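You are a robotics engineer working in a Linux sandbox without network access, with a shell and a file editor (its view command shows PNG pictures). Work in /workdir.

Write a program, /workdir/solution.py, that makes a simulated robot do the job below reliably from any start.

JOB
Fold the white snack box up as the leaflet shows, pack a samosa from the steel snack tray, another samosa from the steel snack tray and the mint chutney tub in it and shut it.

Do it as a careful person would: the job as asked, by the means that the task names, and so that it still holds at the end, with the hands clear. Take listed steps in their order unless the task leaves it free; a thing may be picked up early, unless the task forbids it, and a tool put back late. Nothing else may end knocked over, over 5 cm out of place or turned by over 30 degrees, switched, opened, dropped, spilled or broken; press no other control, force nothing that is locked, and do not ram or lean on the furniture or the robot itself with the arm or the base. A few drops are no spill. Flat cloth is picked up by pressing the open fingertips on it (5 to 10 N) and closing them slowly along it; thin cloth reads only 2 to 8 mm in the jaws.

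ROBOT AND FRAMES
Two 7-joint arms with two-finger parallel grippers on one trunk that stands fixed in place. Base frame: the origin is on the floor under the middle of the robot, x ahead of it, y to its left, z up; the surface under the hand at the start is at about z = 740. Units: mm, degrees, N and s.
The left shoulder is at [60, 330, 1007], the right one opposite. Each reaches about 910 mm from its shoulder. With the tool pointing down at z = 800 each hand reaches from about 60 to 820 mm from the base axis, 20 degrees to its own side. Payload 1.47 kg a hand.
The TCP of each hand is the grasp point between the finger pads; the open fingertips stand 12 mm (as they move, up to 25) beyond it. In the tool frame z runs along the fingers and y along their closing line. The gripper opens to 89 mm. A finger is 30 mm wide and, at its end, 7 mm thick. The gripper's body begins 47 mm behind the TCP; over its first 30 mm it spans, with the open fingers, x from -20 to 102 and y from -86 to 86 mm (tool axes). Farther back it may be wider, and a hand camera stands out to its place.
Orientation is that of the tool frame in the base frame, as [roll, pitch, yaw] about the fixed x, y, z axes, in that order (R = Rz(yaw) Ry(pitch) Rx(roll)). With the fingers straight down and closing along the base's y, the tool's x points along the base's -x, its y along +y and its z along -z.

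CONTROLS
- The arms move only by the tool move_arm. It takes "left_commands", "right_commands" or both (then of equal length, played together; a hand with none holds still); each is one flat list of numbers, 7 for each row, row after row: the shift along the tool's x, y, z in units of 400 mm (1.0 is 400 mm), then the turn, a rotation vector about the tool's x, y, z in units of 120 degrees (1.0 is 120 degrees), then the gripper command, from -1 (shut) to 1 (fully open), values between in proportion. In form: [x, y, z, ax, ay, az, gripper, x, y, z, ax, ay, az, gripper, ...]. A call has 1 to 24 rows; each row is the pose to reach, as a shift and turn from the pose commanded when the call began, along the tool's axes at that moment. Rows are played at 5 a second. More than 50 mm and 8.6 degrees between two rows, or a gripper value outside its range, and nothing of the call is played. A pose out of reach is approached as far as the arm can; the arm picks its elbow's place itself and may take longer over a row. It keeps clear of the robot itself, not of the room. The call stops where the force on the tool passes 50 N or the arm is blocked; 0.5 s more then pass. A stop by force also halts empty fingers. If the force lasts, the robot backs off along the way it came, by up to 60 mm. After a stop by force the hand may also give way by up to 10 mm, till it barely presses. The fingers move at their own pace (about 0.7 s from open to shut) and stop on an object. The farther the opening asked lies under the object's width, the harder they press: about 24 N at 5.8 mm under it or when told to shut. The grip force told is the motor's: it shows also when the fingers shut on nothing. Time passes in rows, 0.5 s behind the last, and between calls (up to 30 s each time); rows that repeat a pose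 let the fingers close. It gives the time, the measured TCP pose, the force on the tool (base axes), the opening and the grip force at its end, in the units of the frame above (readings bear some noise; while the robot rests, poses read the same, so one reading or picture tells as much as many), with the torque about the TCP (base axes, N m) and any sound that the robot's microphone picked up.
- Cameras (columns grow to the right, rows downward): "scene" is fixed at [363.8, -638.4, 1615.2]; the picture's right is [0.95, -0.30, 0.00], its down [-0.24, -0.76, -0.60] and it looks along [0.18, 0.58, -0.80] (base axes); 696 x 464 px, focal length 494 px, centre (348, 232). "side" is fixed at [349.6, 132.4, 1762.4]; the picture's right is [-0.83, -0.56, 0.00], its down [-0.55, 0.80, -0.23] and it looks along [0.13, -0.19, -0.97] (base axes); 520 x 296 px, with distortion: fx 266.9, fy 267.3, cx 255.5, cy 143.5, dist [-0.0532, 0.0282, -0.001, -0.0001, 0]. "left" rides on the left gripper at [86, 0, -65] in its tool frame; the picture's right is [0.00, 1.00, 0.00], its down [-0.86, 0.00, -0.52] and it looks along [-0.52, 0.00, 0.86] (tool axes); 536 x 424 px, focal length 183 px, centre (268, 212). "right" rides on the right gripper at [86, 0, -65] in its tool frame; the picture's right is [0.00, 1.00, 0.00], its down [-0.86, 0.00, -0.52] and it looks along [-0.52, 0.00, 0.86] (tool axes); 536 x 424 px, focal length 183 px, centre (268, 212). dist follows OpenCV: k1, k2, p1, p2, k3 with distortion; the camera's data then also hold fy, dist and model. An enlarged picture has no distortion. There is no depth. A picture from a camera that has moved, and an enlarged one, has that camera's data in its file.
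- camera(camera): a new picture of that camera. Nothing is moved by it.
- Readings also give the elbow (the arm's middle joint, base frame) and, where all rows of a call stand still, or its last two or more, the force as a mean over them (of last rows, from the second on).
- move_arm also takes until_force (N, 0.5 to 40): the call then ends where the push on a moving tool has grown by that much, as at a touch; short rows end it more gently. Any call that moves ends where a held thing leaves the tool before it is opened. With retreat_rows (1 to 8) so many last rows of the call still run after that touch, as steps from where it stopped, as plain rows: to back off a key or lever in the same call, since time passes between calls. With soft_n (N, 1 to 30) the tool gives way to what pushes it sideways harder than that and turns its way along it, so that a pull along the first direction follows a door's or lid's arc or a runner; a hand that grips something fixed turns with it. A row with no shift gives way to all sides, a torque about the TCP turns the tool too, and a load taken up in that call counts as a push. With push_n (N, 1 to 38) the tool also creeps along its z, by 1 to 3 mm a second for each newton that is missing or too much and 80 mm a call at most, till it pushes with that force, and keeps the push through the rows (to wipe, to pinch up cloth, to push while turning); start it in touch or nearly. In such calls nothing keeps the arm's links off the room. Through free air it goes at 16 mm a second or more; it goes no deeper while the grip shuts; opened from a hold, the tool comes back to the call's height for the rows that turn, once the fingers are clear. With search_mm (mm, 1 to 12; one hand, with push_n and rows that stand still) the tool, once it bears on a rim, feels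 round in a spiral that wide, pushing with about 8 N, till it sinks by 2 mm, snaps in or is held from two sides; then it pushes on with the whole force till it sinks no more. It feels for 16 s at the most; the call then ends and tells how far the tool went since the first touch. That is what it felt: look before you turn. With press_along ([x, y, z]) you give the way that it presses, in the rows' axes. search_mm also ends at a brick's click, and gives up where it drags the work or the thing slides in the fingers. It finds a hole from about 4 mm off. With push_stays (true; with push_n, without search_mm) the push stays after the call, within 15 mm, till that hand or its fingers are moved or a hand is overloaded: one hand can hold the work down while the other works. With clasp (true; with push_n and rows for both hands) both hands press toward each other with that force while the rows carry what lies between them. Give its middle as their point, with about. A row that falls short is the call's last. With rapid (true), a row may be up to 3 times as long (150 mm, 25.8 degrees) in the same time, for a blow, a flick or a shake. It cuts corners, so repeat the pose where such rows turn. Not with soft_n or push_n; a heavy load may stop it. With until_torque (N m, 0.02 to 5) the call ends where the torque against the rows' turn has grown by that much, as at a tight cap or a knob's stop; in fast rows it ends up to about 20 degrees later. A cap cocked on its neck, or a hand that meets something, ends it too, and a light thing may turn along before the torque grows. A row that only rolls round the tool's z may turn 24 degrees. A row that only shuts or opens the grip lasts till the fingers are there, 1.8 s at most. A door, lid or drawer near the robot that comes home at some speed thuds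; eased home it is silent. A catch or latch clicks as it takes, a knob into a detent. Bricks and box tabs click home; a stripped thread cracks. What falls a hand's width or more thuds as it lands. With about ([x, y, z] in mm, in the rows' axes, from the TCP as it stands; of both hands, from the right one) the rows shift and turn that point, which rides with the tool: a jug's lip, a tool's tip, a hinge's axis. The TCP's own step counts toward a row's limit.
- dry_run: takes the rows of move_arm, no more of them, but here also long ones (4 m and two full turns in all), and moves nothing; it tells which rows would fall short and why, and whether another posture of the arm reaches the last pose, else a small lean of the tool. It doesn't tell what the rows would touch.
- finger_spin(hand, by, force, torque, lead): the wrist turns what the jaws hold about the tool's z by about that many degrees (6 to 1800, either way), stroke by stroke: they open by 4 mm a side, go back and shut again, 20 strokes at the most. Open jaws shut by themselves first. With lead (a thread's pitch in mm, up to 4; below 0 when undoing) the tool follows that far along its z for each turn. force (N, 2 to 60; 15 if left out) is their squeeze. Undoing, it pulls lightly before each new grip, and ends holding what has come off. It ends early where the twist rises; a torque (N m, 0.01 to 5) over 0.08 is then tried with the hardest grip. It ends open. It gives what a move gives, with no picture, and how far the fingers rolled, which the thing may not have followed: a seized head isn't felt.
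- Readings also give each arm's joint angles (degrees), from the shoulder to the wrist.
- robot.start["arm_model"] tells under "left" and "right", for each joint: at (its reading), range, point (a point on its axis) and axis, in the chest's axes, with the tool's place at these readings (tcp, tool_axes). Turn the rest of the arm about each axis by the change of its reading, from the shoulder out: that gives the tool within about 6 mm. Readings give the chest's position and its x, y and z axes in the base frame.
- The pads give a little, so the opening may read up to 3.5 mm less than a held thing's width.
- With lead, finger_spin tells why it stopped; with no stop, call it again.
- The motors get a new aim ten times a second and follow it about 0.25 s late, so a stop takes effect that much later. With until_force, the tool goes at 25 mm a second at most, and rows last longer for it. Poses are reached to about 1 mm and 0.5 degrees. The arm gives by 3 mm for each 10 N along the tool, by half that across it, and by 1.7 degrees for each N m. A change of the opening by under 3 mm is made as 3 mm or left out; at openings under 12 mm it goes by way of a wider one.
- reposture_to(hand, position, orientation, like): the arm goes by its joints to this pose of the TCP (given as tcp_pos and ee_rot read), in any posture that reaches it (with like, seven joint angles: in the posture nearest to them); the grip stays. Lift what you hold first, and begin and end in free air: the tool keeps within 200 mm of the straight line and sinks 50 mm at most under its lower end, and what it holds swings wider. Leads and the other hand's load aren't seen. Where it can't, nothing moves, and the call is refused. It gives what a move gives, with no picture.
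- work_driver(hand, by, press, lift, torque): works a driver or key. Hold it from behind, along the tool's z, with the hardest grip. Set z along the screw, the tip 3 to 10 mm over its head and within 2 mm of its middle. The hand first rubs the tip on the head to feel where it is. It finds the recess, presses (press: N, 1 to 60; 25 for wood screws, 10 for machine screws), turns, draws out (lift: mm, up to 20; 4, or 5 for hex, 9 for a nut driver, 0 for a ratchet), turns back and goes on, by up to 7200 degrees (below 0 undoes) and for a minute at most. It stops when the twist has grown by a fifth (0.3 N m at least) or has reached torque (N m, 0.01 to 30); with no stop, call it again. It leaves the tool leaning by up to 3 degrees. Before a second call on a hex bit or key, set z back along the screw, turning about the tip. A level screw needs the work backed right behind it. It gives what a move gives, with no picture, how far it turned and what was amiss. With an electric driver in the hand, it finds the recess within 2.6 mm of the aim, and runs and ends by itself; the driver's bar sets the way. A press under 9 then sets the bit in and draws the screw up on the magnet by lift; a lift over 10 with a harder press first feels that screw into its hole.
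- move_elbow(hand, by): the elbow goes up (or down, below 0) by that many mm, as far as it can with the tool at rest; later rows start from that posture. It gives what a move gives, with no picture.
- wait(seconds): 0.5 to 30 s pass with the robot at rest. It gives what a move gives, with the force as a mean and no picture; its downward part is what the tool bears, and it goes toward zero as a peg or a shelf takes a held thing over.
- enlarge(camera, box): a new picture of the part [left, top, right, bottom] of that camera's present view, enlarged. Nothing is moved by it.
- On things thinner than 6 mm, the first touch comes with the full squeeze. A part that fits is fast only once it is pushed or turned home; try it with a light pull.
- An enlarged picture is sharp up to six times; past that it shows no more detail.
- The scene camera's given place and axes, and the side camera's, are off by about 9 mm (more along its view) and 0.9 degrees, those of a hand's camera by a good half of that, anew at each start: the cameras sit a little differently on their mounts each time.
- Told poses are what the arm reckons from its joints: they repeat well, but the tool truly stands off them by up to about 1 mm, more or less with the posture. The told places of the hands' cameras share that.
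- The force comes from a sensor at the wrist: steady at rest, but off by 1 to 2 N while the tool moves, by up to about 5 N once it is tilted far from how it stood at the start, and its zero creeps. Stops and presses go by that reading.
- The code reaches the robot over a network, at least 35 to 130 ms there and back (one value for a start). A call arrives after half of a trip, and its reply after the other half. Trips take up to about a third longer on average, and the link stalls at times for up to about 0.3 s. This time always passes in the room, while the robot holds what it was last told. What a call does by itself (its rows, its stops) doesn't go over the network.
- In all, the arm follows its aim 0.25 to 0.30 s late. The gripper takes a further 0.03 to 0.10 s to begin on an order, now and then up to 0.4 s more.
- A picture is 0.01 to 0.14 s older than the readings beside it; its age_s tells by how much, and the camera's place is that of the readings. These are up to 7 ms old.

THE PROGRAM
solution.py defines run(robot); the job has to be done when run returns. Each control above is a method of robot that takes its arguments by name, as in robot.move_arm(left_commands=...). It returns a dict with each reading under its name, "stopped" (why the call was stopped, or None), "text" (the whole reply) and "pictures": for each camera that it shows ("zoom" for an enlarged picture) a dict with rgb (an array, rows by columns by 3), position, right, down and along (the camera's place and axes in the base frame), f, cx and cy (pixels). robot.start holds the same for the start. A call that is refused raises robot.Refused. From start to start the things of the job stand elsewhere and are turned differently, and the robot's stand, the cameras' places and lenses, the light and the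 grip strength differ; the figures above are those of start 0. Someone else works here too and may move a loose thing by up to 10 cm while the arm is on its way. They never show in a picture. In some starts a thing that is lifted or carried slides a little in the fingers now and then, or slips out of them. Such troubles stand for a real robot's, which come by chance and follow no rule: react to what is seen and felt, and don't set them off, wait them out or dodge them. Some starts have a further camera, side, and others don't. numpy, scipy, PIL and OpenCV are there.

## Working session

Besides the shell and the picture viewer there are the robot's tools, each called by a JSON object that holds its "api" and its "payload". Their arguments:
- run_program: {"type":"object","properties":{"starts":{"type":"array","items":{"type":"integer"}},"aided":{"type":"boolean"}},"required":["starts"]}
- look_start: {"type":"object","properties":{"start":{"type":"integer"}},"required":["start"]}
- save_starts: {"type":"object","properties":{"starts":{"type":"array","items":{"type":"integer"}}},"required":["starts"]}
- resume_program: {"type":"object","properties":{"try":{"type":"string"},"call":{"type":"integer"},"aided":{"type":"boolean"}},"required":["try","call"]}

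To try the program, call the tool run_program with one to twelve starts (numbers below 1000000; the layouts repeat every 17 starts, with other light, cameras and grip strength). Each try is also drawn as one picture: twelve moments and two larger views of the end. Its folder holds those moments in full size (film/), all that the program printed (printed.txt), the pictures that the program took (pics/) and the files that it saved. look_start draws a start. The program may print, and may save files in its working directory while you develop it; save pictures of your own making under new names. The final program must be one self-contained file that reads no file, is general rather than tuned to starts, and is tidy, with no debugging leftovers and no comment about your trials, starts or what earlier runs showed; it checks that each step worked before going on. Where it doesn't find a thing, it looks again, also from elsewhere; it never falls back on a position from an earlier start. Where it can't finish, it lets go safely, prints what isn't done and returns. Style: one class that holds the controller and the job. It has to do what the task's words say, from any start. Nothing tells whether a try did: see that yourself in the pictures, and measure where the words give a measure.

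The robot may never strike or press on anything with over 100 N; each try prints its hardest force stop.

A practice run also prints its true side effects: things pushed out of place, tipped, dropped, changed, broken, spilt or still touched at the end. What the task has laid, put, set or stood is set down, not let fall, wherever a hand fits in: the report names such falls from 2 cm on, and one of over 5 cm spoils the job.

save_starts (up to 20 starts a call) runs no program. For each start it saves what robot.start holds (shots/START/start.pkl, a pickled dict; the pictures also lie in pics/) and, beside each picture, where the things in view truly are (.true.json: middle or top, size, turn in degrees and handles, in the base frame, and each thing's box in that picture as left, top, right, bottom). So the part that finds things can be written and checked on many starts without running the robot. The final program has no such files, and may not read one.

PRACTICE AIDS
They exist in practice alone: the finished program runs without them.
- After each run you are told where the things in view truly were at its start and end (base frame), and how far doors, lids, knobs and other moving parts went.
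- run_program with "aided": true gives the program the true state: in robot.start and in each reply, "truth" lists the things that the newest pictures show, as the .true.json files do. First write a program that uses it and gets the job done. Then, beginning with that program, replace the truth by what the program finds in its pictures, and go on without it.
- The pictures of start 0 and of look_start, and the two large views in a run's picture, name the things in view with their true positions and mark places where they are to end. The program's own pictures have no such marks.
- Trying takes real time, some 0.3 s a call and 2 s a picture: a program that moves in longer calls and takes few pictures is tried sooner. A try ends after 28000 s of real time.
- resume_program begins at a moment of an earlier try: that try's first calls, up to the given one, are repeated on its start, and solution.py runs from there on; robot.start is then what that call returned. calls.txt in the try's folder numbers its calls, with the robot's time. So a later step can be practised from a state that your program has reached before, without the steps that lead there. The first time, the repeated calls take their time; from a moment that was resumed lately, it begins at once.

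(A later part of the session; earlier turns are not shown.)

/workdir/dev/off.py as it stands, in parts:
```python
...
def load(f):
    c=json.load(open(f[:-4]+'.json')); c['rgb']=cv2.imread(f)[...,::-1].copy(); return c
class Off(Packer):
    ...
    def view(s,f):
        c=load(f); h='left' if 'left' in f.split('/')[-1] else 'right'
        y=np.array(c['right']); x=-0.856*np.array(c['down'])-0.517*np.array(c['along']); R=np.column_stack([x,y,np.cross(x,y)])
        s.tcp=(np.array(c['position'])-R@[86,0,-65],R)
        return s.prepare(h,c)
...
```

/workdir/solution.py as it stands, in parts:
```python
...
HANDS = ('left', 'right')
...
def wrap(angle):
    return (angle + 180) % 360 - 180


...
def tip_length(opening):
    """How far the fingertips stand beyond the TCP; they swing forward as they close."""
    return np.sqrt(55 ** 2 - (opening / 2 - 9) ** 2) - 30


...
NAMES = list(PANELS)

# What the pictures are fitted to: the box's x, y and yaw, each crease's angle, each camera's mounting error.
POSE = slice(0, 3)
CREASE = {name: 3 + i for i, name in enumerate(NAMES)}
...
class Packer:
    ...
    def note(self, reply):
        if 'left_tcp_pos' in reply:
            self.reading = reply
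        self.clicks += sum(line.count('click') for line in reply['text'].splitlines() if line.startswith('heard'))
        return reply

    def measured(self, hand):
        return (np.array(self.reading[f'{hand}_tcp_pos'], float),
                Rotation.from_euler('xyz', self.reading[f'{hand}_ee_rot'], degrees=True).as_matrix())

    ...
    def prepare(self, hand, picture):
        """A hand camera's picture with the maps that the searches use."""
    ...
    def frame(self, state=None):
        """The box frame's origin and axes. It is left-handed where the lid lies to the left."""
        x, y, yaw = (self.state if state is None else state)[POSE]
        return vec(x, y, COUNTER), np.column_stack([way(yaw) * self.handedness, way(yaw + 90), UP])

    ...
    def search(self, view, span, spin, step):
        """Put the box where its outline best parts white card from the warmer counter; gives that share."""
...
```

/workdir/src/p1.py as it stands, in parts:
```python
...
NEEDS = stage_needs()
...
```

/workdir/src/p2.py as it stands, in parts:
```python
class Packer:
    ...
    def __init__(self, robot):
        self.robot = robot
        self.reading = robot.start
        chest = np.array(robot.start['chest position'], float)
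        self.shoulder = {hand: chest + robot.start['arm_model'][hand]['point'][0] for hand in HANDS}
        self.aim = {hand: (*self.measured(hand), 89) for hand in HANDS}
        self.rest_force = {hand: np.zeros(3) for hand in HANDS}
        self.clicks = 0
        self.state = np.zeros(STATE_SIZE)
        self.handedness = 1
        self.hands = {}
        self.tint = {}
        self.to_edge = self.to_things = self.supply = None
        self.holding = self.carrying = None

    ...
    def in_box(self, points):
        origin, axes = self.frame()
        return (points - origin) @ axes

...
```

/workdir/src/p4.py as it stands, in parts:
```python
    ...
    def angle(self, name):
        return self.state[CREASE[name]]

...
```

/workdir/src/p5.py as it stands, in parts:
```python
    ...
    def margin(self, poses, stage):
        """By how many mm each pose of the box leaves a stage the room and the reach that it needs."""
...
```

```bash
cd /workdir && cat dev/lib1.py | head -220; cat runs/067_start3/calls.txt | head -20; ls runs/067_start3
```

```text
import numpy as np, json, time
from scipy.spatial.transform import Rotation as Rot
np.set_printoptions(precision=1,suppress=True,linewidth=200)
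def A(*a): return np.array(a,float)
def unit(v): return np.asarray(v,float)/np.linalg.norm(v)
def turn(ax,d): return Rot.from_rotvec(unit(ax)*np.radians(d)).as_matrix()
def cs(d): return np.cos(np.radians(d))
def sn(d): return np.sin(np.radians(d))
def wrap(d): return (d+180)%360-180
def heading(v): return np.degrees(np.arctan2(v[1],v[0]))
UP=A(0,0,1); TABLE=740.
H=('left','right')
SHOULDER={'left':A(60,330,1007),'right':A(60,-330,1007)}
def tip_length(w): return 12+np.sqrt(55**2-(w/2-9)**2)-42.04
from scipy.optimize import least_squares
ARM={'left': {'at': [30.84, -21.34, -18.43, 128.63, -6.97, 71.78, -164.22], 'range': [[-175.0, 175.0], [-116.0, 118.0], [-175.0, 175.0], [-3.0, 181.0], [-175.0, 175.0], [-95.0, 178.0], [-175.0, 175.0]], 'point': [[60.0, 330.0, 0.0], [60.0, 330.0, 0.0], [-31.6, 384.7, 272.9], [16.8, 375.1, 291.0], [355.6, 289.2, 257.4], [355.6, 289.2, 257.4], [428.8, 268.5, 160.4]], 'axis': [[0.0, 0.0, -1.0], [0.5126, 0.8586, 0.0], [0.3125, -0.1865, -0.9314], [0.2335, 0.9655, -0.115], [-0.9144, 0.2583, 0.3118], [0.272, 0.9623, 0.0004], [-0.001, -0.0001, 1.0]], 'slides': [False, False, False, False, False, False, False], 'tcp': [429.0, 268.5, 10.6], 'tool_axes': [[-1.0, 0.0001, -0.001], [0.0001, 1.0, 0.0001], [0.001, 0.0001, -1.0]]}, 'right': {'at': [-58.26, 36.19, 89.62, 106.86, -37.57, 76.3, -138.29], 'range': [[-175.0, 175.0], [-116.0, 118.0], [-175.0, 175.0], [-3.0, 181.0], [-175.0, 175.0], [-95.0, 178.0], [-175.0, 175.0]], 'point': [[60.0, -330.0, 0.0], [60.0, -330.0, 0.0], [151.0, -477.1, 236.5], [195.8, -449.7, 236.3], [486.8, -254.4, 214.6], [486.8, -254.4, 214.6], [543.7, -204.2, 117.5]], 'axis': [[0.0, 0.0, 1.0], [0.8504, 0.5261, 0.0], [0.3106, -0.5021, 0.8071], [-0.419, 0.6899, 0.5904], [0.7264, 0.6448, -0.2379], [-0.6643, 0.7475, -0.0024], [0.0008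, -0.0025, -1.0]], 'slides': [False, False, False, False, False, False, False], 'tcp': [543.8, -204.6, -32.3], 'tool_axes': [[-1.0, 0.0015, -0.0008], [0.0015, 1.0, -0.0025], [0.0008, -0.0025, -1.0]]}}
class Bot:
    def __init__(s,robot):
        s.r=robot; s.last=robot.start; s.truth={}; s.nshort=0
        s.p={};s.R={};s.w={}
        s.note(robot.start)
        if 'left_tcp_pos' not in s.last: s.note(robot.wait(seconds=0.5))
        for h in H:
            s.sync(h); s.w[h]=s.last[h+'_grip_width']; s.w[h]=0 if s.w[h]<6 else 80 if 80<s.w[h]<85.5 else s.w[h]
        s.locate()
    def note(s,r):
        if 'left_tcp_pos' in r: s.last=r
        for t in r.get('truth') or []:
            s.truth[t['name'].replace('white snack box ','')]=t
        return r
    def pos(s,h): return np.array(s.last[h+'_tcp_pos'],float)
    def rot(s,h): return Rot.from_euler('xyz',s.last[h+'_ee_rot'],degrees=True).as_matrix()
    def force(s,h): return np.array(s.last[h+'_force'],float)
    def sync(s,h): s.p[h]=s.pos(h); s.R[h]=s.rot(h)
    def rows(s,paths,step,rate):
        n=max(len(v) for v in paths.values())
        cur={h:(s.p[h],s.R[h],s.w[h]) for h in paths}; out={h:[] for h in paths}
        for i in range(n):
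            nxt={}
            for h,v in paths.items():
                q=list(v[min(i,len(v)-1)])+[None]*3
                nxt[h]=tuple(cur[h][k] if q[k] is None else q[k] for k in range(3))
            rv={h:Rot.from_matrix(cur[h][1].T@nxt[h][1]).as_rotvec() for h in paths}
            m=max(1,*[int(np.ceil(max(np.linalg.norm(nxt[h][0]-cur[h][0])/step,np.degrees(np.linalg.norm(rv[h]))/rate)-1e-6)) for h in paths])
            for h in paths:
                for f in np.arange(1,m+1)/m:
                    out[h].append((cur[h][0]+(nxt[h][0]-cur[h][0])*f,cur[h][1]@Rot.from_rotvec(rv[h]*f).as_matrix(),cur[h][2]+(nxt[h][2]-cur[h][2])*f))
            cur=nxt
        return out
    def enc(s,h,rows):
        o=[]
        for p,R,w in rows:
            o+=[*(s.R[h].T@(p-s.p[h])/400),*(np.degrees(Rot.from_matrix(s.R[h].T@R).as_rotvec())/120),np.clip(w/44.5-1,-1,1)]
        return [float(x) for x in o]
    def play(s,paths,step=45,rate=8.4,**kw):
        rows=s.rows(paths,step,rate); n=len(next(iter(rows.values())))
        per=int(np.ceil(n/np.ceil(n/24)))
        for i in range(0,n,per):
            j=min(n,i+per)
            r=s.note(s.r.move_arm(**{h+'_commands':s.enc(h,v[i:j]) for h,v in rows.items()},**kw))
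            for h,v in rows.items(): s.p[h],s.R[h],s.w[h]=v[j-1]
            if r['stopped'] or 'push_n' in kw or 'soft_n' in kw:
                for h in rows: s.sync(h)
            for h in rows:
                e=np.linalg.norm(s.pos(h)-s.p[h]); a=np.degrees(Rot.from_matrix(s.rot(h).T@s.R[h]).magnitude())
                if (e>6+0.6*np.linalg.norm(s.force(h)) or a>3.5) and ('short' in r['text'] or e>45):
                    print('SHORT',h,'%.1f mm %.1f deg'%(e,a),s.last[h+'_joint angles'],[l for l in r['text'].split('\n') if 'short' in l or 'reach' in l]); raise SystemExit
            for l in r['text'].split('\n'):
                if 'sound' in l or 'click' in l: print('HEARD',l)
            if r['stopped']:
                if 'left the tool' in r['stopped']:
                    k=i+int(r['stopped'].split('row ')[1].split()[0])-1
                    return s.play({h:v[k:] for h,v in rows.items()},step,rate,**kw)
                if 'until_force' not in kw:
                    print('STOPPED',r['stopped']); s.show(); raise SystemExit
                return r
        return r
    def locate(s):
        T=s.truth;b=T['white snack box']
        s.c=np.array(b['centre'],float); s.c[2]=TABLE
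        ey=A(-sn(b['yaw']),cs(b['yaw']),0); ex=np.cross(ey,UP)
        s.mirror=ex[0]>0
        s.B=np.column_stack([-ex if s.mirror else ex,ey,UP])
        s.F,s.K=('right','left') if ey[1]>0 else H
    def P(s,x,y,z): return s.c+s.B@A(x,y,z)
    def tool(s,at,u,cam,w,lean=0,nod=0):
        """at: lower pad edge of the finger toward heading u (box frame); cam: heading near which the camera lies"""
        a=s.B@A(cs(u),sn(u),0); x=np.cross(a,UP); x*=np.sign(x@s.B@A(cs(cam),sn(cam),0))
        z=-UP
        a,z=a*cs(lean)+z*sn(lean),z*cs(lean)-a*sn(lean)
        x,z=x*cs(nod)+z*sn(nod),z*cs(nod)-x*sn(nod)
        return (s.P(*at)-a*w/2-z*tip_length(w),np.column_stack([x,np.cross(z,x),z]),w)
    def twist(s,h,p,R):
        tilt=Rot.align_vectors([-UP],[R[:,2]])[0].as_matrix()
        return wrap(heading(tilt@R[:,0])-heading(p-SHOULDER[h])),Rot.from_matrix(tilt.T).as_rotvec()
    def route(s,h,goal,height,away=0):
        p0,R0=s.p[h],s.R[h]; p1,R1,w=goal
        a=A(p0[0],p0[1],max(p0[2],TABLE+height)); b=A(p1[0],p1[1],max(p1[2],TABLE+height))
        t0,v0=s.twist(h,p0,R0); t1,v1=s.twist(h,p1,R1)
        j7=s.last[h+'_joint angles'][6]*(1 if h=='left' else -1)
        t0+=360*round((j7-t0)/360)
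        off=A(0,away if h=='left' else -away,0)
        out=[(a,R0,None)]
        def pose(p,f): return (p,Rot.from_rotvec(v0+(v1-v0)*f).as_matrix()@turn(UP,heading(p-SHOULDER[h])+t0+(t1-t0)*f)@np.diag([1.,-1,-1]),w)
        if away: out.append(pose(a+off,0))
        out+=[pose(a+off+(b-a)*f,f) for f in (.25,.5,.75,1)]
        if away: out.append(pose(b,1))
        return out+[goal]
    def free(s,paths):
        rows=s.rows(paths,4000,720)
        r=s.r.dry_run(**{h+'_commands':s.enc(h,v) for h,v in rows.items()})
        if getattr(s,'verbose',0): print('DRY',{k:v for k,v in r.items() if k!='truth'})
        return 'short' not in r['text']
    def fk(s,h,q):
        m=ARM[h]; R=np.eye(3); t=np.zeros(3)
        for p,a,d in zip(np.array(m['point']),m['axis'],q-np.array(m['at'])):
            Q=turn(a,d); t=t+R@(p-Q@p); R=R@Q
        return R@m['tcp']+t+A(0,0,1007),R@np.array(m['tool_axes']).T
    def ik(s,h,p,R):
        sg=-1 if h=='left' else 1; d=np.linalg.norm((p-SHOULDER[h])[:2])
        j2,j4=np.interp(d,[300,660],[-10,50]),np.interp(d,[300,660],[165,75])
        q0=A(sg*heading(p-SHOULDER[h]),j2,j4,0,180-j2-j4,-sg*s.twist(h,p,R)[0])
        def miss(q):
            pp,RR=s.fk(h,np.insert(q,2,0)); return np.r_[pp-p,Rot.from_matrix(RR.T@R).as_rotvec()*200]
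        return np.insert(least_squares(miss,q0,max_nfev=20).x,2,0)
    def hop(s,h,p,R):
        q=s.ik(h,p,R); t=s.last['time']
        r=s.note(s.r.reposture_to(hand=h,position=[float(v) for v in p],orientation=[float(v) for v in Rot.from_matrix(R).as_euler('xyz',degrees=True)],like=[float(v) for v in q]))
        if getattr(s,'verbose',0): print('hop',q,s.last[h+'_joint angles'],'%.1f s'%(s.last['time']-t),s.pos(h)-p,r['stopped'])
        s.p[h],s.R[h]=p,R
    def travel(s,goals,height=130):
        for h,g in goals.items():
            over=A(*g[0][:2],max(g[0][2],TABLE+height))
            ease=[(g[0]+UP*k,g[1],g[2]) for k in (30,15,6,0) if k==0 or g[0][2]+k<over[2]]
            q=np.array(s.last[h+'_joint angles']); dq=s.ik(h,over,g[1])-q
            if abs(q[2])<25 and np.abs(dq).max()<100:
                s.play({h:[(A(*s.p[h][:2],max(s.p[h][2],TABLE+height)),),(over,g[1],g[2])]+ease}); continue
            up=max(height,150)
            if s.p[h][2]<TABLE+up-5: s.play({h:[(A(*s.p[h][:2],TABLE+up),)]})
            s.hop(h,A(*g[0][:2],max(g[0][2],TABLE+up)),g[1])
            s.play({h:[(None,None,g[2])]+ease})
    def tipat(s,h,u):
        R=s.rot(h); w=s.last[h+'_grip_width']; a=R[:,1]*np.sign(R[:,1]@s.B@A(cs(u),sn(u),0))
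        return s.B.T@(s.pos(h)+a*w/2+R[:,2]*tip_length(w)-s.c)
    def show(s,tag='',**us):
        l=s.last
        print(tag,'t%.0f'%l['time'],*[f"| {h[0]} {s.tipat(h,us.get(h,0))} F{s.B.T@s.force(h)} w{l[h+'_grip_width']:.0f}" for h in H],s.ang())
    def ang(s):
        b=s.truth['white snack box']
        def nm(k):
            k=k.replace('left','near' if s.mirror else 'far').replace('right','far' if s.mirror else 'near')
            return {'lid':'lid','lid flap':'flap','wall top':'top','inner wall':'inn','front wall':'front','back wall':'back'}.get(k) or ''.join(x[0] for x in k.split()).upper()
        return '|| '+' '.join(nm(k)+':%.0f'%v['now'] for k,v in sorted(s.truth.items()) if 'now' in v and abs(v['now'])>0.9)+' @%d,%d,%d y%d t%d'%(*b['centre'],b['yaw'],b['tilt'])
    def look(s,*cams):
        for c in cams or ('scene',): s.note(s.r.camera(camera=c))
1 3.6 s reposture_to
2 8.2 s reposture_to
3 8.4 s camera
4 11.8 s move_arm
5 12.0 s camera
6 12.1 s enlarge
7 14.6 s move_arm
8 14.7 s camera
9 16.0 s move_arm
10 17.3 s move_arm
11 18.3 s move_arm
12 19.8 s move_arm
13 20.9 s move_arm
14 22.3 s move_arm
15 23.4 s move_arm
16 24.9 s move_arm
17 25.9 s move_arm
18 27.7 s move_arm
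19 29.4 s move_arm
20 30.8 s move_arm
calls.txt
film
film.png
pics
printed.txt
solution.py
```

```bash
cd /workdir && cat > dev/h.py <<'EOF'


# ---------------------------------------------------------------- development harness
import pickle, sys, base64, zlib, traceback
np.set_printoptions(precision=1, suppress=True, linewidth=200)
CHEAT = False
STOP = None
CHECKPOINT = None
VERBOSE = ()
SHORT = {n: {'lid': 'lid', 'flap': 'flap', 'wall top': 'top', 'inner wall': 'inn', 'front wall': 'front', 'back wall': 'back'}.get(n) or ''.join(w[0] for w in n.split()).upper() for n in NAMES}


class Spy:
    def __init__(s, robot):
        s.r, s.start, s.Refused, s.n, s.truth, s.things, s.pics = robot, robot.start, robot.Refused, 0, {}, [], 0
        s.take(robot.start); s.log = open('trace.txt', 'w'); s.owner = None

    def take(s, r):
        if r.get('truth'):
            s.things = r['truth']
        for t in r.get('truth') or []:
            s.truth[t['name'].replace('white snack box ', '')] = t

    def __getattr__(s, name):
        def call(**k):
            s.n += 1
            r = getattr(s.r, name)(**k); s.take(r)
            chain = '>'.join(f.name for f in traceback.extract_stack()[:-1] if f.name in dir(Packer) and f.name not in ('run', 'do', 'play', 'move'))
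            b = s.owner
            line = f'{s.n} {r.get("time", 0):.0f}s {chain} {name}'
            if 'left_tcp_pos' in r and name != 'camera' and b is not None:
                for h in HANDS:
                    if h + '_commands' in k or k.get('hand') == h or name == 'wait' or np.linalg.norm(r[h + '_force']) > 6:
                        R = Rotation.from_euler('xyz', r[h + '_ee_rot'], degrees=True).as_matrix()
                        line += f' | {h[0]} {b.in_box(np.array(r[h + "_tcp_pos"]) + R[:, 2] * tip_length(r[h + "_grip_width"]))} F{np.array(r[h + "_force"]) @ b.frame()[1]} w{r[h + "_grip_width"]:.1f}/{r[h + "_grip_force"]:.0f} j{np.array(r[h + "_joint angles"])[[2, 6]].round()}'
                line += ' ' + b.told()
            line += ''.join(' !! ' + l for l in r['text'].splitlines() if l.startswith('heard') or 'short' in l) + (' STOP ' + r['stopped'] if r.get('stopped') else '')
            print(line, file=s.log, flush=True)
            return r
        return call


class Dev(Packer):
    def true_state(s):
        T = s.robot.truth
        if 'white snack box' not in T: return None
        st = s.state.copy(); b = T['white snack box']
        st[POSE] = *b['centre'][:2], st[2] + wrap(b['yaw'] - st[2])
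        for n in NAMES[1:]:
            a, c = ('right', 'left') if s.handedness > 0 else ('left', 'right')
            k = n.replace('near', a).replace('far', c).replace('flap', 'lid flap').replace('wing', 'lid wing')
            if k in T: st[CREASE[n]] = T[k]['now']
        return st

    def told(s):
        t = s.true_state()
        return '' if t is None else '|| ' + ' '.join(f'{SHORT[n]}:{t[CREASE[n]]:.0f}' for n in NAMES[1:] if abs(t[CREASE[n]]) > .9) + ' @%.0f,%.0f,%.0f' % tuple(t[POSE])

    def photograph(s, hand):
        reply = s.note(s.robot.camera(camera=hand))
        v = s.prepare(hand, reply['pictures'][hand])
        s.robot.pics += 1; v.number = s.robot.n
        pickle.dump(dict(hand=hand, picture=reply['pictures'][hand], tcp=s.measured(hand), state=s.state.copy(), truth=s.true_state(), things=s.robot.things,
                         handedness=s.handedness, tint=s.tint), open(f'v{s.robot.n:04d}.pkl', 'wb'))
        return v

    def locate(s, view, creases=()):
        ok = super().locate(view, creases); t = s.true_state()
        d = pickle.load(open(f'v{view.number:04d}.pkl', 'rb')); d['creases'] = creases; d['result'] = s.state.copy(); pickle.dump(d, open(f'v{view.number:04d}.pkl', 'wb'))
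        if t is None:
            print(f'  #{view.number} {s.reading["time"]:.0f}s', ok, s.state[POSE], *[f'{SHORT[n]}:{s.angle(n):.0f}' for n in creases]); return ok
        e = s.state - t
        print(f'  #{view.number} {s.reading["time"]:.0f}s', '' if ok else 'FAILED', e[POSE], *[f'{SHORT[n]}:{t[CREASE[n]]:.0f}({e[CREASE[n]]:+.0f})' for n in NAMES[1:] if n in creases or abs(e[CREASE[n]]) > 4])
        if CHEAT:
            if not ok or abs(e[POSE]).max() > 2.5: s.state[POSE] = t[POSE]
            s.state[3:] = t[3:]
            return True
        return ok

    def better_pose(s, stage):
        g = super().better_pose(stage)
        if g is not None: print('  move by', g - s.state[POSE], np.array([s.margin(g[None], n)[0] for n in NEEDS]).round())
        return g

    def do(s, stage):
        keep = {k: v for k, v in vars(s).items() if k not in ('robot',)}
        pickle.dump(keep, open(f'ck_{stage.replace(" ", "_")}.pkl', 'wb'))
        print(f'== {stage} call {s.robot.n} t {s.reading["time"]:.0f}', s.told())
        if stage == STOP: raise SystemExit
        super().do(stage)

    def run(s):
        super().run()
        print('END', s.reading['time'], s.told())


def run(robot):
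    spy = Spy(robot)
    if CHECKPOINT:
        stage, n, blob = CHECKPOINT
        b = Dev.__new__(Dev); vars(b).update(pickle.loads(zlib.decompress(base64.b64decode(blob)))); b.robot = spy; spy.n = n
        b.survey = lambda: None
        do = b.do; order = list(NEEDS)
        b.do = lambda st: do(st) if order.index(st) >= order.index(stage) else None
    else:
        b = Dev(spy)
    spy.owner = b
    try:
        b.run()
    except SystemExit:
        pass
EOF
cat > dev/mk3.py <<'EOF'
"""python3 dev/mk3.py [cheat] [stop=STAGE] [from=TRY:STAGE] [extra=file]"""
import sys,glob,pickle,zlib,base64,re,ast,numpy as np
src=''.join(open(f).read() for f in sorted(glob.glob('/workdir/src/p[1-9].py')))+open('/workdir/dev/h.py').read()
for a in sys.argv[1:]:
    k,_,v=a.partition('=')
    if k=='cheat': src+='\nCHEAT=True\n'
    if k=='stop': src+=f'\nSTOP={v.replace("_"," ")!r}\n'
    if k=='extra': src+='\n'+open('/workdir/dev/'+v).read()
    if k=='from':
        t,st=v.split(':'); d=f'/workdir/runs/{t}'
        ck=pickle.load(open(f'{d}/ck_{st}.pkl','rb'))
        for key in list(ck):
            if key in('do','survey'): del ck[key]
        ck['reading']={k:v for k,v in ck['reading'].items() if k not in('pictures','truth')}
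        for key in('to_edge','to_things'): ck[key]=ck[key].round(1).astype(np.float32)
        st=st.replace('_',' '); n=int(re.search(f'== {st} call (\\d+)',open(d+'/printed.txt').read()).group(1))
        src+=f'\nCHECKPOINT=({st!r},{n},{base64.b64encode(zlib.compress(pickle.dumps(ck))).decode()!r})\n'
        print('resume',t,'call',n)
ast.parse(src); open('/workdir/solution.py','w').write(src)
EOF
python3 dev/mk3.py cheat && wc solution.py
```

```text
 1386  8684 72623 solution.py
```

{"api": "run_program", "payload": {"starts": [8,3,4], "aided": true}}

```text
start 8: the program ran to its end; ended at 762 s after 366 calls; force stops 0; side effects: none; picture: runs/069_start8/film.png
truly, at the start (base frame, mm): white snack box middle [407.0, -139.0, 741.0], turned 172.0 degrees; samosa middle [629.0, 284.0, 754.0], turned -180.0 degrees; white snack box inside top [407.0, -140.0, 742.0], turned 172.0 degrees; samosa middle [623.0, 200.0, 754.0], turned -130.0 degrees; mint chutney tub middle [605.0, 114.0, 756.0], turned 172.0 degrees; white snack box left side middle [530.0, -155.0, 741.0], turned to 0.0 degrees (shut 90.0, open 0.0); white snack box left back ear middle [516.0, -261.0, 741.0], turned to 0.0 degrees (shut 90.0, open 0.0); white snack box left front ear middle [544.0, -50.0, 741.0], turned to -0.0 degrees (shut 90.0, open 0.0); white snack box back wall middle [393.0, -245.0, 741.0], turned to -0.0 degrees (shut 90.0, open 0.0); white snack box left lid wing middle [492.0, -368.0, 741.0], turned to 0.0 degrees (shut 90.0, open 0.0); snack box leaflet middle [807.0, -105.0, 873.0], turned -90.0 degrees; white snack box front wall middle [422.0, -32.0, 741.0], turned to -0.0 degrees (shut 90.0, open 0.0); white snack box lid middle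 [379.0, -348.0, 741.0], turned to 0.0 degrees (shut 90.0, open 0.0); white snack box wall top middle [426.0, -2.0, 741.0], turned to -0.0 degrees (shut 90.0, open 0.0); steel snack tray middle [617.0, 203.0, 746.0], turned 172.0 degrees; white snack box inner wall middle [430.0, 28.0, 741.0], turned to -0.0 degrees (shut 90.0, open 0.0)
truly, at the end (base frame, mm): white snack box middle [423.0, -156.0, 741.0], turned -179.0 degrees; samosa middle [369.0, -181.0, 752.0], turned 120.0 degrees; white snack box inside top [423.0, -158.0, 742.0], turned -179.0 degrees; samosa middle [476.0, -178.0, 752.0], turned -119.0 degrees; mint chutney tub middle [605.0, 114.0, 756.0], turned 172.0 degrees; white snack box lid flap middle [426.0, -404.0, 869.0], turned to 85.4 degrees (shut 90.0, open 0.0); white snack box lid middle [425.0, -349.0, 809.0], turned to -0.7 degrees (shut 90.0, open 0.0); white snack box left lid wing middle [515.0, -340.0, 830.0], turned to 96.7 degrees (shut 90.0, open 0.0); steel snack tray middle [617.0, 203.0, 746.0], turned 172.0 degrees; white snack box right lid wing middle [334.0, -343.0, 830.0], turned to 92.4 degrees (shut 90.0, open 0.0); white snack box left front ear middle [488.0, -78.0, 769.0], turned to 89.6 degrees (shut 90.0, open 0.0); white snack box back wall middle [424.0, -260.0, 756.0], turned to 31.3 degrees (shut 90.0, open 0.0); white snack box wall top middle [422.0, -79.0, 797.0], turned to 93.4 degrees (shut 90.0, open 0.0); white snack box front wall middle [422.0, -77.0, 769.0], turned to 89.5 degrees (shut 90.0, open 0.0); snack box leaflet middle [807.0, -105.0, 873.0], turned -90.0 degrees; white snack box inner wall middle [422.0, -82.0, 769.0], turned to 85.9 degrees (shut 90.0, open 0.0)
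truly, parts that move: white snack box left side turns from 90 (shut) to 0 (open) degrees: 0 at the start, 0 to 157.3 on the way, 90.4 at the end; white snack box left back ear turns from 90 (shut) to 0 (open) degrees: 0 at the start, -56.7 to 153 on the way, 88.5 at the end; white snack box left front ear turns from 90 (shut) to 0 (open) degrees: -0 at the start, -56.7 to 154.3 on the way, 89.6 at the end; white snack box back wall turns from 90 (shut) to 0 (open) degrees: -0 at the start, -0.2 to 65.2 on the way, 31.3 at the end; white snack box left lid wing turns from 90 (shut) to 0 (open) degrees: 0 at the start, 0 to 166.6 on the way, 96.7 at the end; white snack box front wall turns from 90 (shut) to 0 (open) degrees: -0 at the start, -0.1 to 90.5 on the way, 89.5 at the end; white snack box lid turns from 90 (shut) to 0 (open) degrees: 0 at the start, -2.3 to 8.1 on the way, -0.7 at the end; white snack box wall top turns from 90 (shut) to 0 (open) degrees: -0 at the start, -0 to 94.1 on the way, 93.4 at the end

  #80 189s  [ 0.  -0.8  0.1] FBE:88(+1)
  #82 191s  [ 0.  -1.   0.1] NBE:-28(-2)
  #90 210s  [ 0.4 -0.7  0. ] NBE:89(-1)
== front ears call 90 t 210 || NS:87 NBE:89 NFE:-28 FS:90 FBE:88 FFE:-26 @424,-159,179
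  #94 216s  [-0.1 -0.8  0.2]
  #99 226s  [-0.3  0.4  0.2] FFE:-26(+0)
  #107 245s  [-0.3  0.6  0.2] FFE:89(-0)
  #109 247s  [-0.3  0.6  0.2] NFE:-28(+1)
  #117 267s  [-0.   0.8  0.2] NFE:89(-0)
== front wall call 117 t 267 || NS:89 NBE:89 NFE:89 FS:91 FBE:88 FFE:89 @423,-156,179
  #119 269s  [-0.   0.8  0.2]
  #134 310s  [ 0.4 -1.   0.2] front:42(-1) inn:43(+5)
  #159 358s  [-0.1  2.2  0.1] front:90(+2) top:94(-5) inn:85(+6) FFE:90(-5)
== flap call 159 t 358 || front:90 top:94 inn:85 NS:90 NBE:89 NFE:90 FS:91 FBE:88 FFE:90 @424,-158,179
  #163 365s  [-0.5 -0.1  0.1]
  #168 375s  [-0.6  0.5  0.2] front:90(-19) flap:0(-1)
  #181 407s  [ 0.5 13.  -0. ] front:90(-18) flap:86(+77) NS:90(-8)
== far wing call 181 t 407 || front:90 top:94 inn:86 flap:86 NS:90 NBE:89 NFE:90 FS:90 FBE:88 FFE:90 @424,-160,179
  #183 409s  [ 0.2 14.1  0.2] front:90(-9) top:94(-13) NS:90(-9) FW:0(-2)
  #196 445s  [-0.9 13.7 -0.5] top:94(-24) flap:86(+5) NFE:90(-12) FS:90(-6) FW:97(+13)
== near wing call 196 t 445 || front:90 top:94 inn:86 flap:86 NS:90 NBE:89 NFE:90 FS:90 FW:97 FBE:88 FFE:90 @425,-160,179
  #198 448s  [-0.5 13.7 -0.4] top:94(-24) NS:90(-8) NW:0(-2) FS:90(-6)
  #211 483s  [ 0.1 14.3 -0.4] front:90(-7) top:94(-20) flap:86(+10) NW:93(+21)
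== back wall call 211 t 483 || front:90 top:94 inn:86 flap:86 NS:90 NW:93 NBE:89 NFE:90 FS:90 FW:97 FBE:88 FFE:90 @427,-159,181
  #215 489s  [-0.4  1.1  0.2]
  #220 499s  [0.3 0.6 0.3] front:90(+7)
  #236 541s FAILED [-0.7  1.6 -0.7] back:32(+0)
== packing call 236 t 541 || front:90 top:93 inn:86 back:32 flap:85 NS:90 NW:92 NBE:89 NFE:90 FS:90 FW:97 FBE:88 FFE:90 @422,-156,181
  #240 547s  [-0.2  0.6  0.2]
  #243 554s  [-0.2 -1.4 -0.2] front:90(+5)
  #255 576s FAILED [-0.2 -1.4 -0.2]
  #260 587s  [-0.  -1.3 -0.2] front:90(+5)
  #271 606s  [ 0.   1.4 -0.1]
  #276 617s  [-0.2 -1.4 -0.3] front:90(+5)
packing: no chutney tub was found; trying again
  #305 663s  [-0.5  0.6 -0.1] back:31(+9)
  #308 670s  [-0.1 -1.2 -0.2] front:90(+6)
packing: no chutney tub was found; trying again
  #337 716s  [-0.4  0.6  0.5] back:31(+4)
  #340 723s  [-0.2 -1.1 -0.3] front:90(+6)
Stopped: no chutney tub was found. Not done: packing, lid.
END 762.0 || front:90 top:93 inn:86 back:31 flap:85 NS:90 NW:92 NBE:89 NFE:90 FS:90 FW:97 FBE:88 FFE:90 @423,-156,181

start 3: the program ran to its end; ended at 749 s after 347 calls; force stops 0; side effects: none; picture: runs/069_start3/film.png
truly, at the start (base frame, mm): white snack box middle [382.0, -186.0, 741.0], turned -174.0 degrees; samosa middle [564.0, 197.0, 754.0], turned 92.0 degrees; white snack box inside top [382.0, -187.0, 742.0], turned -174.0 degrees; samosa middle [615.0, 131.0, 754.0], turned 42.0 degrees; mint chutney tub middle [520.0, 274.0, 756.0], turned 34.0 degrees; white snack box left side middle [506.0, -173.0, 741.0], turned to 0.0 degrees (shut 90.0, open 0.0); white snack box left front ear middle [494.0, -67.0, 741.0], turned to -0.0 degrees (shut 90.0, open 0.0); white snack box front wall middle [371.0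, -79.0, 741.0], turned to -0.0 degrees (shut 90.0, open 0.0); white snack box wall top middle [368.0, -48.0, 741.0], turned to -0.0 degrees (shut 90.0, open 0.0); white snack box inner wall middle [364.0, -19.0, 741.0], turned to -0.0 degrees (shut 90.0, open 0.0); steel snack tray middle [570.0, 199.0, 746.0], turned 34.0 degrees; white snack box left back ear middle [517.0, -278.0, 741.0], turned to 0.0 degrees (shut 90.0, open 0.0); white snack box back wall middle [394.0, -293.0, 741.0], turned to -0.0 degrees (shut 90.0, open 0.0); snack box leaflet middle [709.0, -205.0, 873.0], turned -101.0 degrees; white snack box right side middle [259.0, -199.0, 741.0], turned to -0.0 degrees (shut 90.0, open 0.0); white snack box right front ear middle [248.0, -93.0, 741.0], turned to -0.0 degrees (shut 90.0, open 0.0)
truly, at the end (base frame, mm): white snack box middle [398.0, -187.0, 741.0], turned -176.0 degrees; samosa middle [347.0, -216.0, 752.0], turned 123.0 degrees; white snack box inside top [398.0, -188.0, 742.0], turned -176.0 degrees; samosa middle [444.0, -197.0, 752.0], turned 3.0 degrees; mint chutney tub middle [520.0, 274.0, 756.0], turned 34.0 degrees; white snack box lid flap middle [414.0, -435.0, 868.0], turned to 86.1 degrees (shut 90.0, open 0.0); white snack box lid middle [410.0, -380.0, 808.0], turned to -0.8 degrees (shut 90.0, open 0.0); white snack box right lid wing middle [319.0, -378.0, 829.0], turned to 93.1 degrees (shut 90.0, open 0.0); white snack box left lid wing middle [500.0, -366.0, 829.0], turned to 95.5 degrees (shut 90.0, open 0.0); white snack box left front ear middle [460.0, -105.0, 768.0], turned to 89.6 degrees (shut 90.0, open 0.0); steel snack tray middle [570.0, 199.0, 746.0], turned 34.0 degrees; white snack box wall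 top middle [393.0, -109.0, 797.0], turned to 92.3 degrees (shut 90.0, open 0.0); white snack box front wall middle [393.0, -107.0, 769.0], turned to 89.5 degrees (shut 90.0, open 0.0); white snack box inner wall middle [393.0, -112.0, 769.0], turned to 87.0 degrees (shut 90.0, open 0.0); white snack box left side middle [494.0, -181.0, 769.0], turned to 90.5 degrees (shut 90.0, open 0.0); white snack box back wall middle [405.0, -290.0, 755.0], turned to 31.0 degrees (shut 90.0, open 0.0)
truly, parts that move: white snack box left side turns from 90 (shut) to 0 (open) degrees: 0 at the start, 0 to 156.6 on the way, 90.5 at the end; white snack box left front ear turns from 90 (shut) to 0 (open) degrees: -0 at the start, -54.3 to 153.5 on the way, 89.6 at the end; white snack box front wall turns from 90 (shut) to 0 (open) degrees: -0 at the start, -0.1 to 90.5 on the way, 89.5 at the end; white snack box wall top turns from 90 (shut) to 0 (open) degrees: -0 at the start, -0 to 93.4 on the way, 92.3 at the end; white snack box inner wall turns from 90 (shut) to 0 (open) degrees: -0 at the start, -0 to 139.4 on the way, 87 at the end; white snack box left back ear turns from 90 (shut) to 0 (open) degrees: 0 at the start, -54.2 to 153.6 on the way, 88.9 at the end; white snack box back wall turns from 90 (shut) to 0 (open) degrees: -0 at the start, -0.2 to 63.4 on the way, 31 at the end; white snack box right side turns from 90 (shut) to 0 (open) degrees: -0 at the start, -0 to 157.1 on the way, 90.2 at the end
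(+0)
  #70 169s  [-0.8 -0.3  0.7] FS:90(+24) FBE:-25(+23) FFE:-25(+24)
== back ears call 70 t 169 || NS:90 NBE:-28 NFE:-28 FS:90 FBE:-25 FFE:-25 @399,-190,183
  #72 172s  [ 0.1 -0.6  0.6] FBE:-25(+0)
  #80 192s  [-0.1 -0.2  0.4] FBE:89(-0)
  #82 194s  [-0.1 -0.4  0.4] NBE:-28(-0)
  #90 214s  [0.  0.1 0.3] NBE:89(-1)
== front ears call 90 t 214 || NS:88 NBE:89 NFE:-28 FS:90 FBE:89 FFE:-25 @398,-190,183
  #94 220s  [-0.3 -0.6  0.5]
  #99 230s  [-0.8  0.6  0.5] FFE:-25(+0)
  #107 249s  [-0.8  0.5  0.5] FFE:89(-0)
  #109 252s  [-0.7  0.5  0.5] NFE:-28(+1)
  #117 271s  [-0.5  0.7  0.5] NFE:89(+0)
== front wall call 117 t 271 || NS:90 NBE:89 NFE:89 FS:91 FBE:89 FFE:89 @397,-187,183
  #119 274s  [-0.5  0.8  0.6]
  #134 316s  [ 0.1 -0.7  0.4] front:42(-2) inn:42(+6)
  #159 364s  [-0.5  1.7  0.3] front:90(+1) inn:86(+4)
== flap call 159 t 364 || front:90 top:93 inn:86 NS:90 NBE:89 NFE:90 FS:91 FBE:89 FFE:90 @398,-189,183
  #163 372s  [-1.3 -0.3  0.4]
  #168 382s  [-1.  -0.1  0.4] front:90(+5) flap:0(-1)
  #181 415s  [-0.6 -0.   0.3] flap:86(-2)
== far wing call 181 t 415 || front:90 top:93 inn:87 flap:86 NS:90 NBE:89 NFE:90 FS:91 FBE:89 FFE:90 @398,-191,183
  #183 417s  [-0.6  0.   0.4] FW:0(-1)
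  #196 455s  [-0.5  0.7  0.2] FW:96(+2)
== near wing call 196 t 455 || front:90 top:92 inn:87 flap:86 NS:90 NBE:89 NFE:90 FS:91 FW:96 FBE:89 FFE:90 @398,-192,183
  #198 457s FAILED [-0.5  0.7  0.2] NW:0(+0)
  #211 495s  [-1.4  0.4 -0.3] NW:93(+1)
== back wall call 211 t 495 || front:90 top:92 inn:87 flap:86 NS:90 NW:93 NBE:89 NFE:90 FS:91 FW:96 FBE:89 FFE:90 @401,-191,184
  #215 501s  [-0.   1.1  0.6] flap:86(+6) FFE:90(-4)
  #220 512s FAILED [-2.   3.1  0.6]
  #236 556s FAILED [-1.  1. -1.] back:32(+0)
== packing call 236 t 556 || front:90 top:92 inn:87 back:32 flap:86 NS:90 NW:93 NBE:89 NFE:90 FS:90 FW:96 FBE:89 FFE:90 @399,-188,184
  #240 562s  [-0.4  0.5  0.1]
  #243 569s  [-1.2 -1.1 -0.2] front:90(+5)
  #254 589s  [-0.8 -0.5 -0. ]
  #259 600s  [-0.7 -1.  -0.3] front:90(+6)
  #270 620s  [-0.8 -0.8  0.1]
  #275 631s  [-0.8 -0.6 -0.3] front:90(+5)
packing: no chutney tub was found; trying again
  #298 668s  [-0.2  1.8 -0.3] back:31(+12)
  #301 675s  [-0.9 -0.3 -0.3] front:90(+5)
packing: no chutney tub was found; trying again
  #324 711s  [-0.2  2.  -0.4]
  #327 718s  [-0.4 -0.2 -0.4] front:90(+6)
Stopped: no chutney tub was found. Not done: packing, lid.
END 748.8 || front:90 top:92 inn:87 back:31 flap:86 NS:90 NW:93 NBE:89 NFE:90 FS:90 FW:96 FBE:89 FFE:90 @398,-187,184

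start 4: the program ran to its end; ended at 740 s after 335 calls; force stops 0; side effects: none; picture: runs/069_start4/film.png
truly, at the start (base frame, mm): white snack box middle [408.0, -214.0, 741.0], turned -175.0 degrees; samosa middle [552.0, 200.0, 754.0], turned 127.0 degrees; white snack box inside top [408.0, -216.0, 742.0], turned -175.0 degrees; samosa middle [632.0, 175.0, 754.0], turned 77.0 degrees; mint chutney tub middle [472.0, 237.0, 756.0], turned 69.0 degrees; white snack box left side middle [532.0, -203.0, 741.0], turned to 0.0 degrees (shut 90.0, open 0.0); white snack box left back ear middle [541.0, -309.0, 741.0], turned to 0.0 degrees (shut 90.0, open 0.0); white snack box back wall middle [418.0, -322.0, 741.0], turned to -0.0 degrees (shut 90.0, open 0.0); white snack box left front ear middle [521.0, -97.0, 741.0], turned to -0.0 degrees (shut 90.0, open 0.0); white snack box front wall middle [398.0, -107.0, 741.0], turned to -0.0 degrees (shut 90.0, open 0.0); snack box leaflet middle [717.0, -186.0, 873.0], turned -102.0 degrees; white snack box wall top middle [395.0, -77.0, 741.0], turned to 0.0 degrees (shut 90.0, open 0.0); white snack box inner wall middle [392.0, -47.0, 741.0], turned to 0.0 degrees (shut 90.0, open 0.0); white snack box right side middle [284.0, -226.0, 741.0], turned to -0.0 degrees (shut 90.0, open 0.0); steel snack tray middle [556.0, 205.0, 746.0], turned 69.0 degrees; white snack box left lid wing middle [542.0, -418.0, 741.0], turned to 0.0 degrees (shut 90.0, open 0.0)
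truly, at the end (base frame, mm): white snack box middle [411.0, -161.0, 741.0], turned -176.0 degrees; samosa middle [370.0, -190.0, 752.0], turned -116.0 degrees; white snack box inside top [411.0, -163.0, 742.0], turned -176.0 degrees; samosa middle [457.0, -172.0, 752.0], turned 3.0 degrees; mint chutney tub middle [411.0, -139.0, 754.0], turned 88.0 degrees; white snack box wall top middle [406.0, -84.0, 797.0], turned to 89.8 degrees (shut 90.0, open 0.0); white snack box lid flap middle [406.0, -90.0, 774.0], turned to 88.2 degrees (shut 90.0, open 0.0); white snack box front wall middle [406.0, -82.0, 769.0], turned to 89.5 degrees (shut 90.0, open 0.0); white snack box inner wall middle [406.0, -87.0, 769.0], turned to 89.5 degrees (shut 90.0, open 0.0); white snack box right front ear middle [339.0, -89.0, 769.0], turned to 89.6 degrees (shut 90.0, open 0.0); white snack box left front ear middle [472.0, -80.0, 768.0], turned to 89.6 degrees (shut 90.0, open 0.0); white snack box lid middle [411.0, -167.0, 798.0], turned to 91.6 degrees (shut 90.0, open 0.0); white snack box right lid wing middle [320.0, -169.0, 776.0], turned to 93.6 degrees (shut 90.0, open 0.0); white snack box left lid wing middle [501.0, -157.0, 776.0], turned to 96.2 degrees (shut 90.0, open 0.0); white snack box right side middle [315.0, -168.0, 769.0], turned to 89.4 degrees (shut 90.0, open 0.0); white snack box left side middle [506.0, -155.0, 769.0], turned to 91.1 degrees (shut 90.0, open 0.0)
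truly, parts that move: white snack box left side turns from 90 (shut) to 0 (open) degrees: 0 at the start, 0 to 159.2 on the way, 91.1 at the end; white snack box left back ear turns from 90 (shut) to 0 (open) degrees: 0 at the start, -63.9 to 153.2 on the way, 89.6 at the end; white snack box back wall turns from 90 (shut) to 0 (open) degrees: -0 at the start, -0.2 to 90.5 on the way, 87.8 at the end; white snack box left front ear turns from 90 (shut) to 0 (open) degrees: -0 at the start, -64 to 153.9 on the way, 89.6 at the end; white snack box front wall turns from 90 (shut) to 0 (open) degrees: -0 at the start, -0.1 to 90.5 on the way, 89.5 at the end; white snack box wall top turns from 90 (shut) to 0 (open) degrees: 0 at the start, 0 to 90.5 on the way, 89.8 at the end; white snack box inner wall turns from 90 (shut) to 0 (open) degrees: 0 at the start, 0 to 138.7 on the way, 89.5 at the end; white snack box right side turns from 90 (shut) to 0 (open) degrees: -0 at the start, -0 to 155.9 on the way, 89.4 at the end
(+0)
  #70 165s  [-1.1 -0.2  0. ] FS:91(+23) FBE:-30(+29) FFE:-30(+30)
== back ears call 70 t 165 || NS:90 NBE:-25 NFE:-25 FS:91 FBE:-30 FFE:-30 @413,-172,182
  #72 168s  [-0.6 -0.4 -0.1] FBE:-30(-1)
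  #80 188s  [-0.9  0.3  0.2] FBE:89(-0)
  #82 190s  [-0.7 -0.2  0.2] NBE:-25(-1)
  #90 209s  [-0.7  0.7  0.2] NBE:89(+0)
== front ears call 90 t 209 || NS:89 NBE:89 NFE:-25 FS:90 FBE:89 FFE:-30 @412,-171,182
  #94 215s  [-0.8  0.2  0.2]
  #99 225s  [0.  1.3 0.4] FFE:-30(-1)
  #107 246s  [0.  1.4 0.4] FFE:89(+1)
  #109 248s  [-0.   1.5  0.4] NFE:-25(-1)
  #117 267s  [-0.2  1.4  0.4] NFE:89(+2)
== front wall call 117 t 267 || NS:89 NBE:89 NFE:89 FS:91 FBE:89 FFE:89 @411,-169,182
  #119 269s  [-0.2  1.4  0.4]
  #134 311s  [-0.5  0.5  0.3] front:44(+0) inn:40(+4)
  #161 363s  [ 0.1  2.1 -0. ] front:90(+2)
== flap call 161 t 363 || front:90 top:90 inn:89 NS:90 NBE:89 NFE:90 FS:91 FBE:89 FFE:90 @412,-170,182
  #165 370s  [0.2 1.4 0.1]
  #170 381s  [0.1 0.2 0.2] flap:0(-1)
  #183 414s  [0.6 0.6 0. ] flap:87(-2)
== far wing call 183 t 414 || front:90 top:90 inn:89 flap:87 NS:89 NBE:89 NFE:90 FS:91 FBE:89 FFE:90 @411,-173,182
  #185 416s  [0.4 0.7 0.1] FW:0(-1)
  #198 452s  [ 0.5  1.1 -0.3] FW:96(+1)
== near wing call 198 t 452 || front:90 top:90 inn:89 flap:87 NS:89 NBE:89 NFE:90 FS:91 FW:96 FBE:89 FFE:90 @412,-174,182
  #200 454s  [-0.   1.1 -0.3] NW:0(-1)
  #213 491s  [-0.2  0.9 -0.6] NW:94(+0)
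== back wall call 213 t 491 || front:90 top:90 inn:89 flap:86 NS:89 NW:94 NBE:89 NFE:90 FS:91 FW:96 FBE:89 FFE:90 @413,-173,183
  #217 497s  [ 0.2  1.9 -0.4] flap:86(+6)
  #222 506s FAILED [-0.8  2.9 -0.4]
  #238 550s FAILED [-2.  2.  0.] back:32(+0)
== packing call 238 t 550 || front:90 top:90 inn:89 back:32 flap:86 NS:89 NW:94 NBE:89 NFE:90 FS:91 FW:96 FBE:89 FFE:90 @412,-170,183
  #242 556s  [-0.2  1.7  0.4]
  #245 564s  [ 0.2 -0.8  0.1] NFE:90(+5) FFE:90(+4)
  #260 589s FAILED [ 0.2 -0.8  0.1]
  #265 601s  [ 0.5 -0.7  0.1] front:90(+4) FFE:90(+5)
  #276 621s  [-0.1  0.8  0.7] FS:91(-4)
  #281 632s  [ 1.  -1.1  0.1] FFE:90(+4)
  #304 665s  [ 1.3 -0.2 -0. ]
  #309 676s  [0.6 0.  0.2] front:90(+4) NFE:90(+4) FFE:90(+5)
== lid call 309 t 676 || front:90 top:90 inn:89 back:31 flap:86 NS:89 NW:94 NBE:89 NFE:90 FS:91 FW:96 FBE:89 FFE:90 @411,-168,183
  #312 683s  [-0.2  2.4  0.8]
  #331 735s  [-0.4  1.5 -0.4] lid:92(-1)
The box is folded, packed and shut.
END 739.6 || front:90 top:90 inn:90 back:88 lid:92 flap:88 NS:89 NW:94 NBE:90 NFE:90 FS:91 FW:96 FBE:90 FFE:90 @411,-161,184
```

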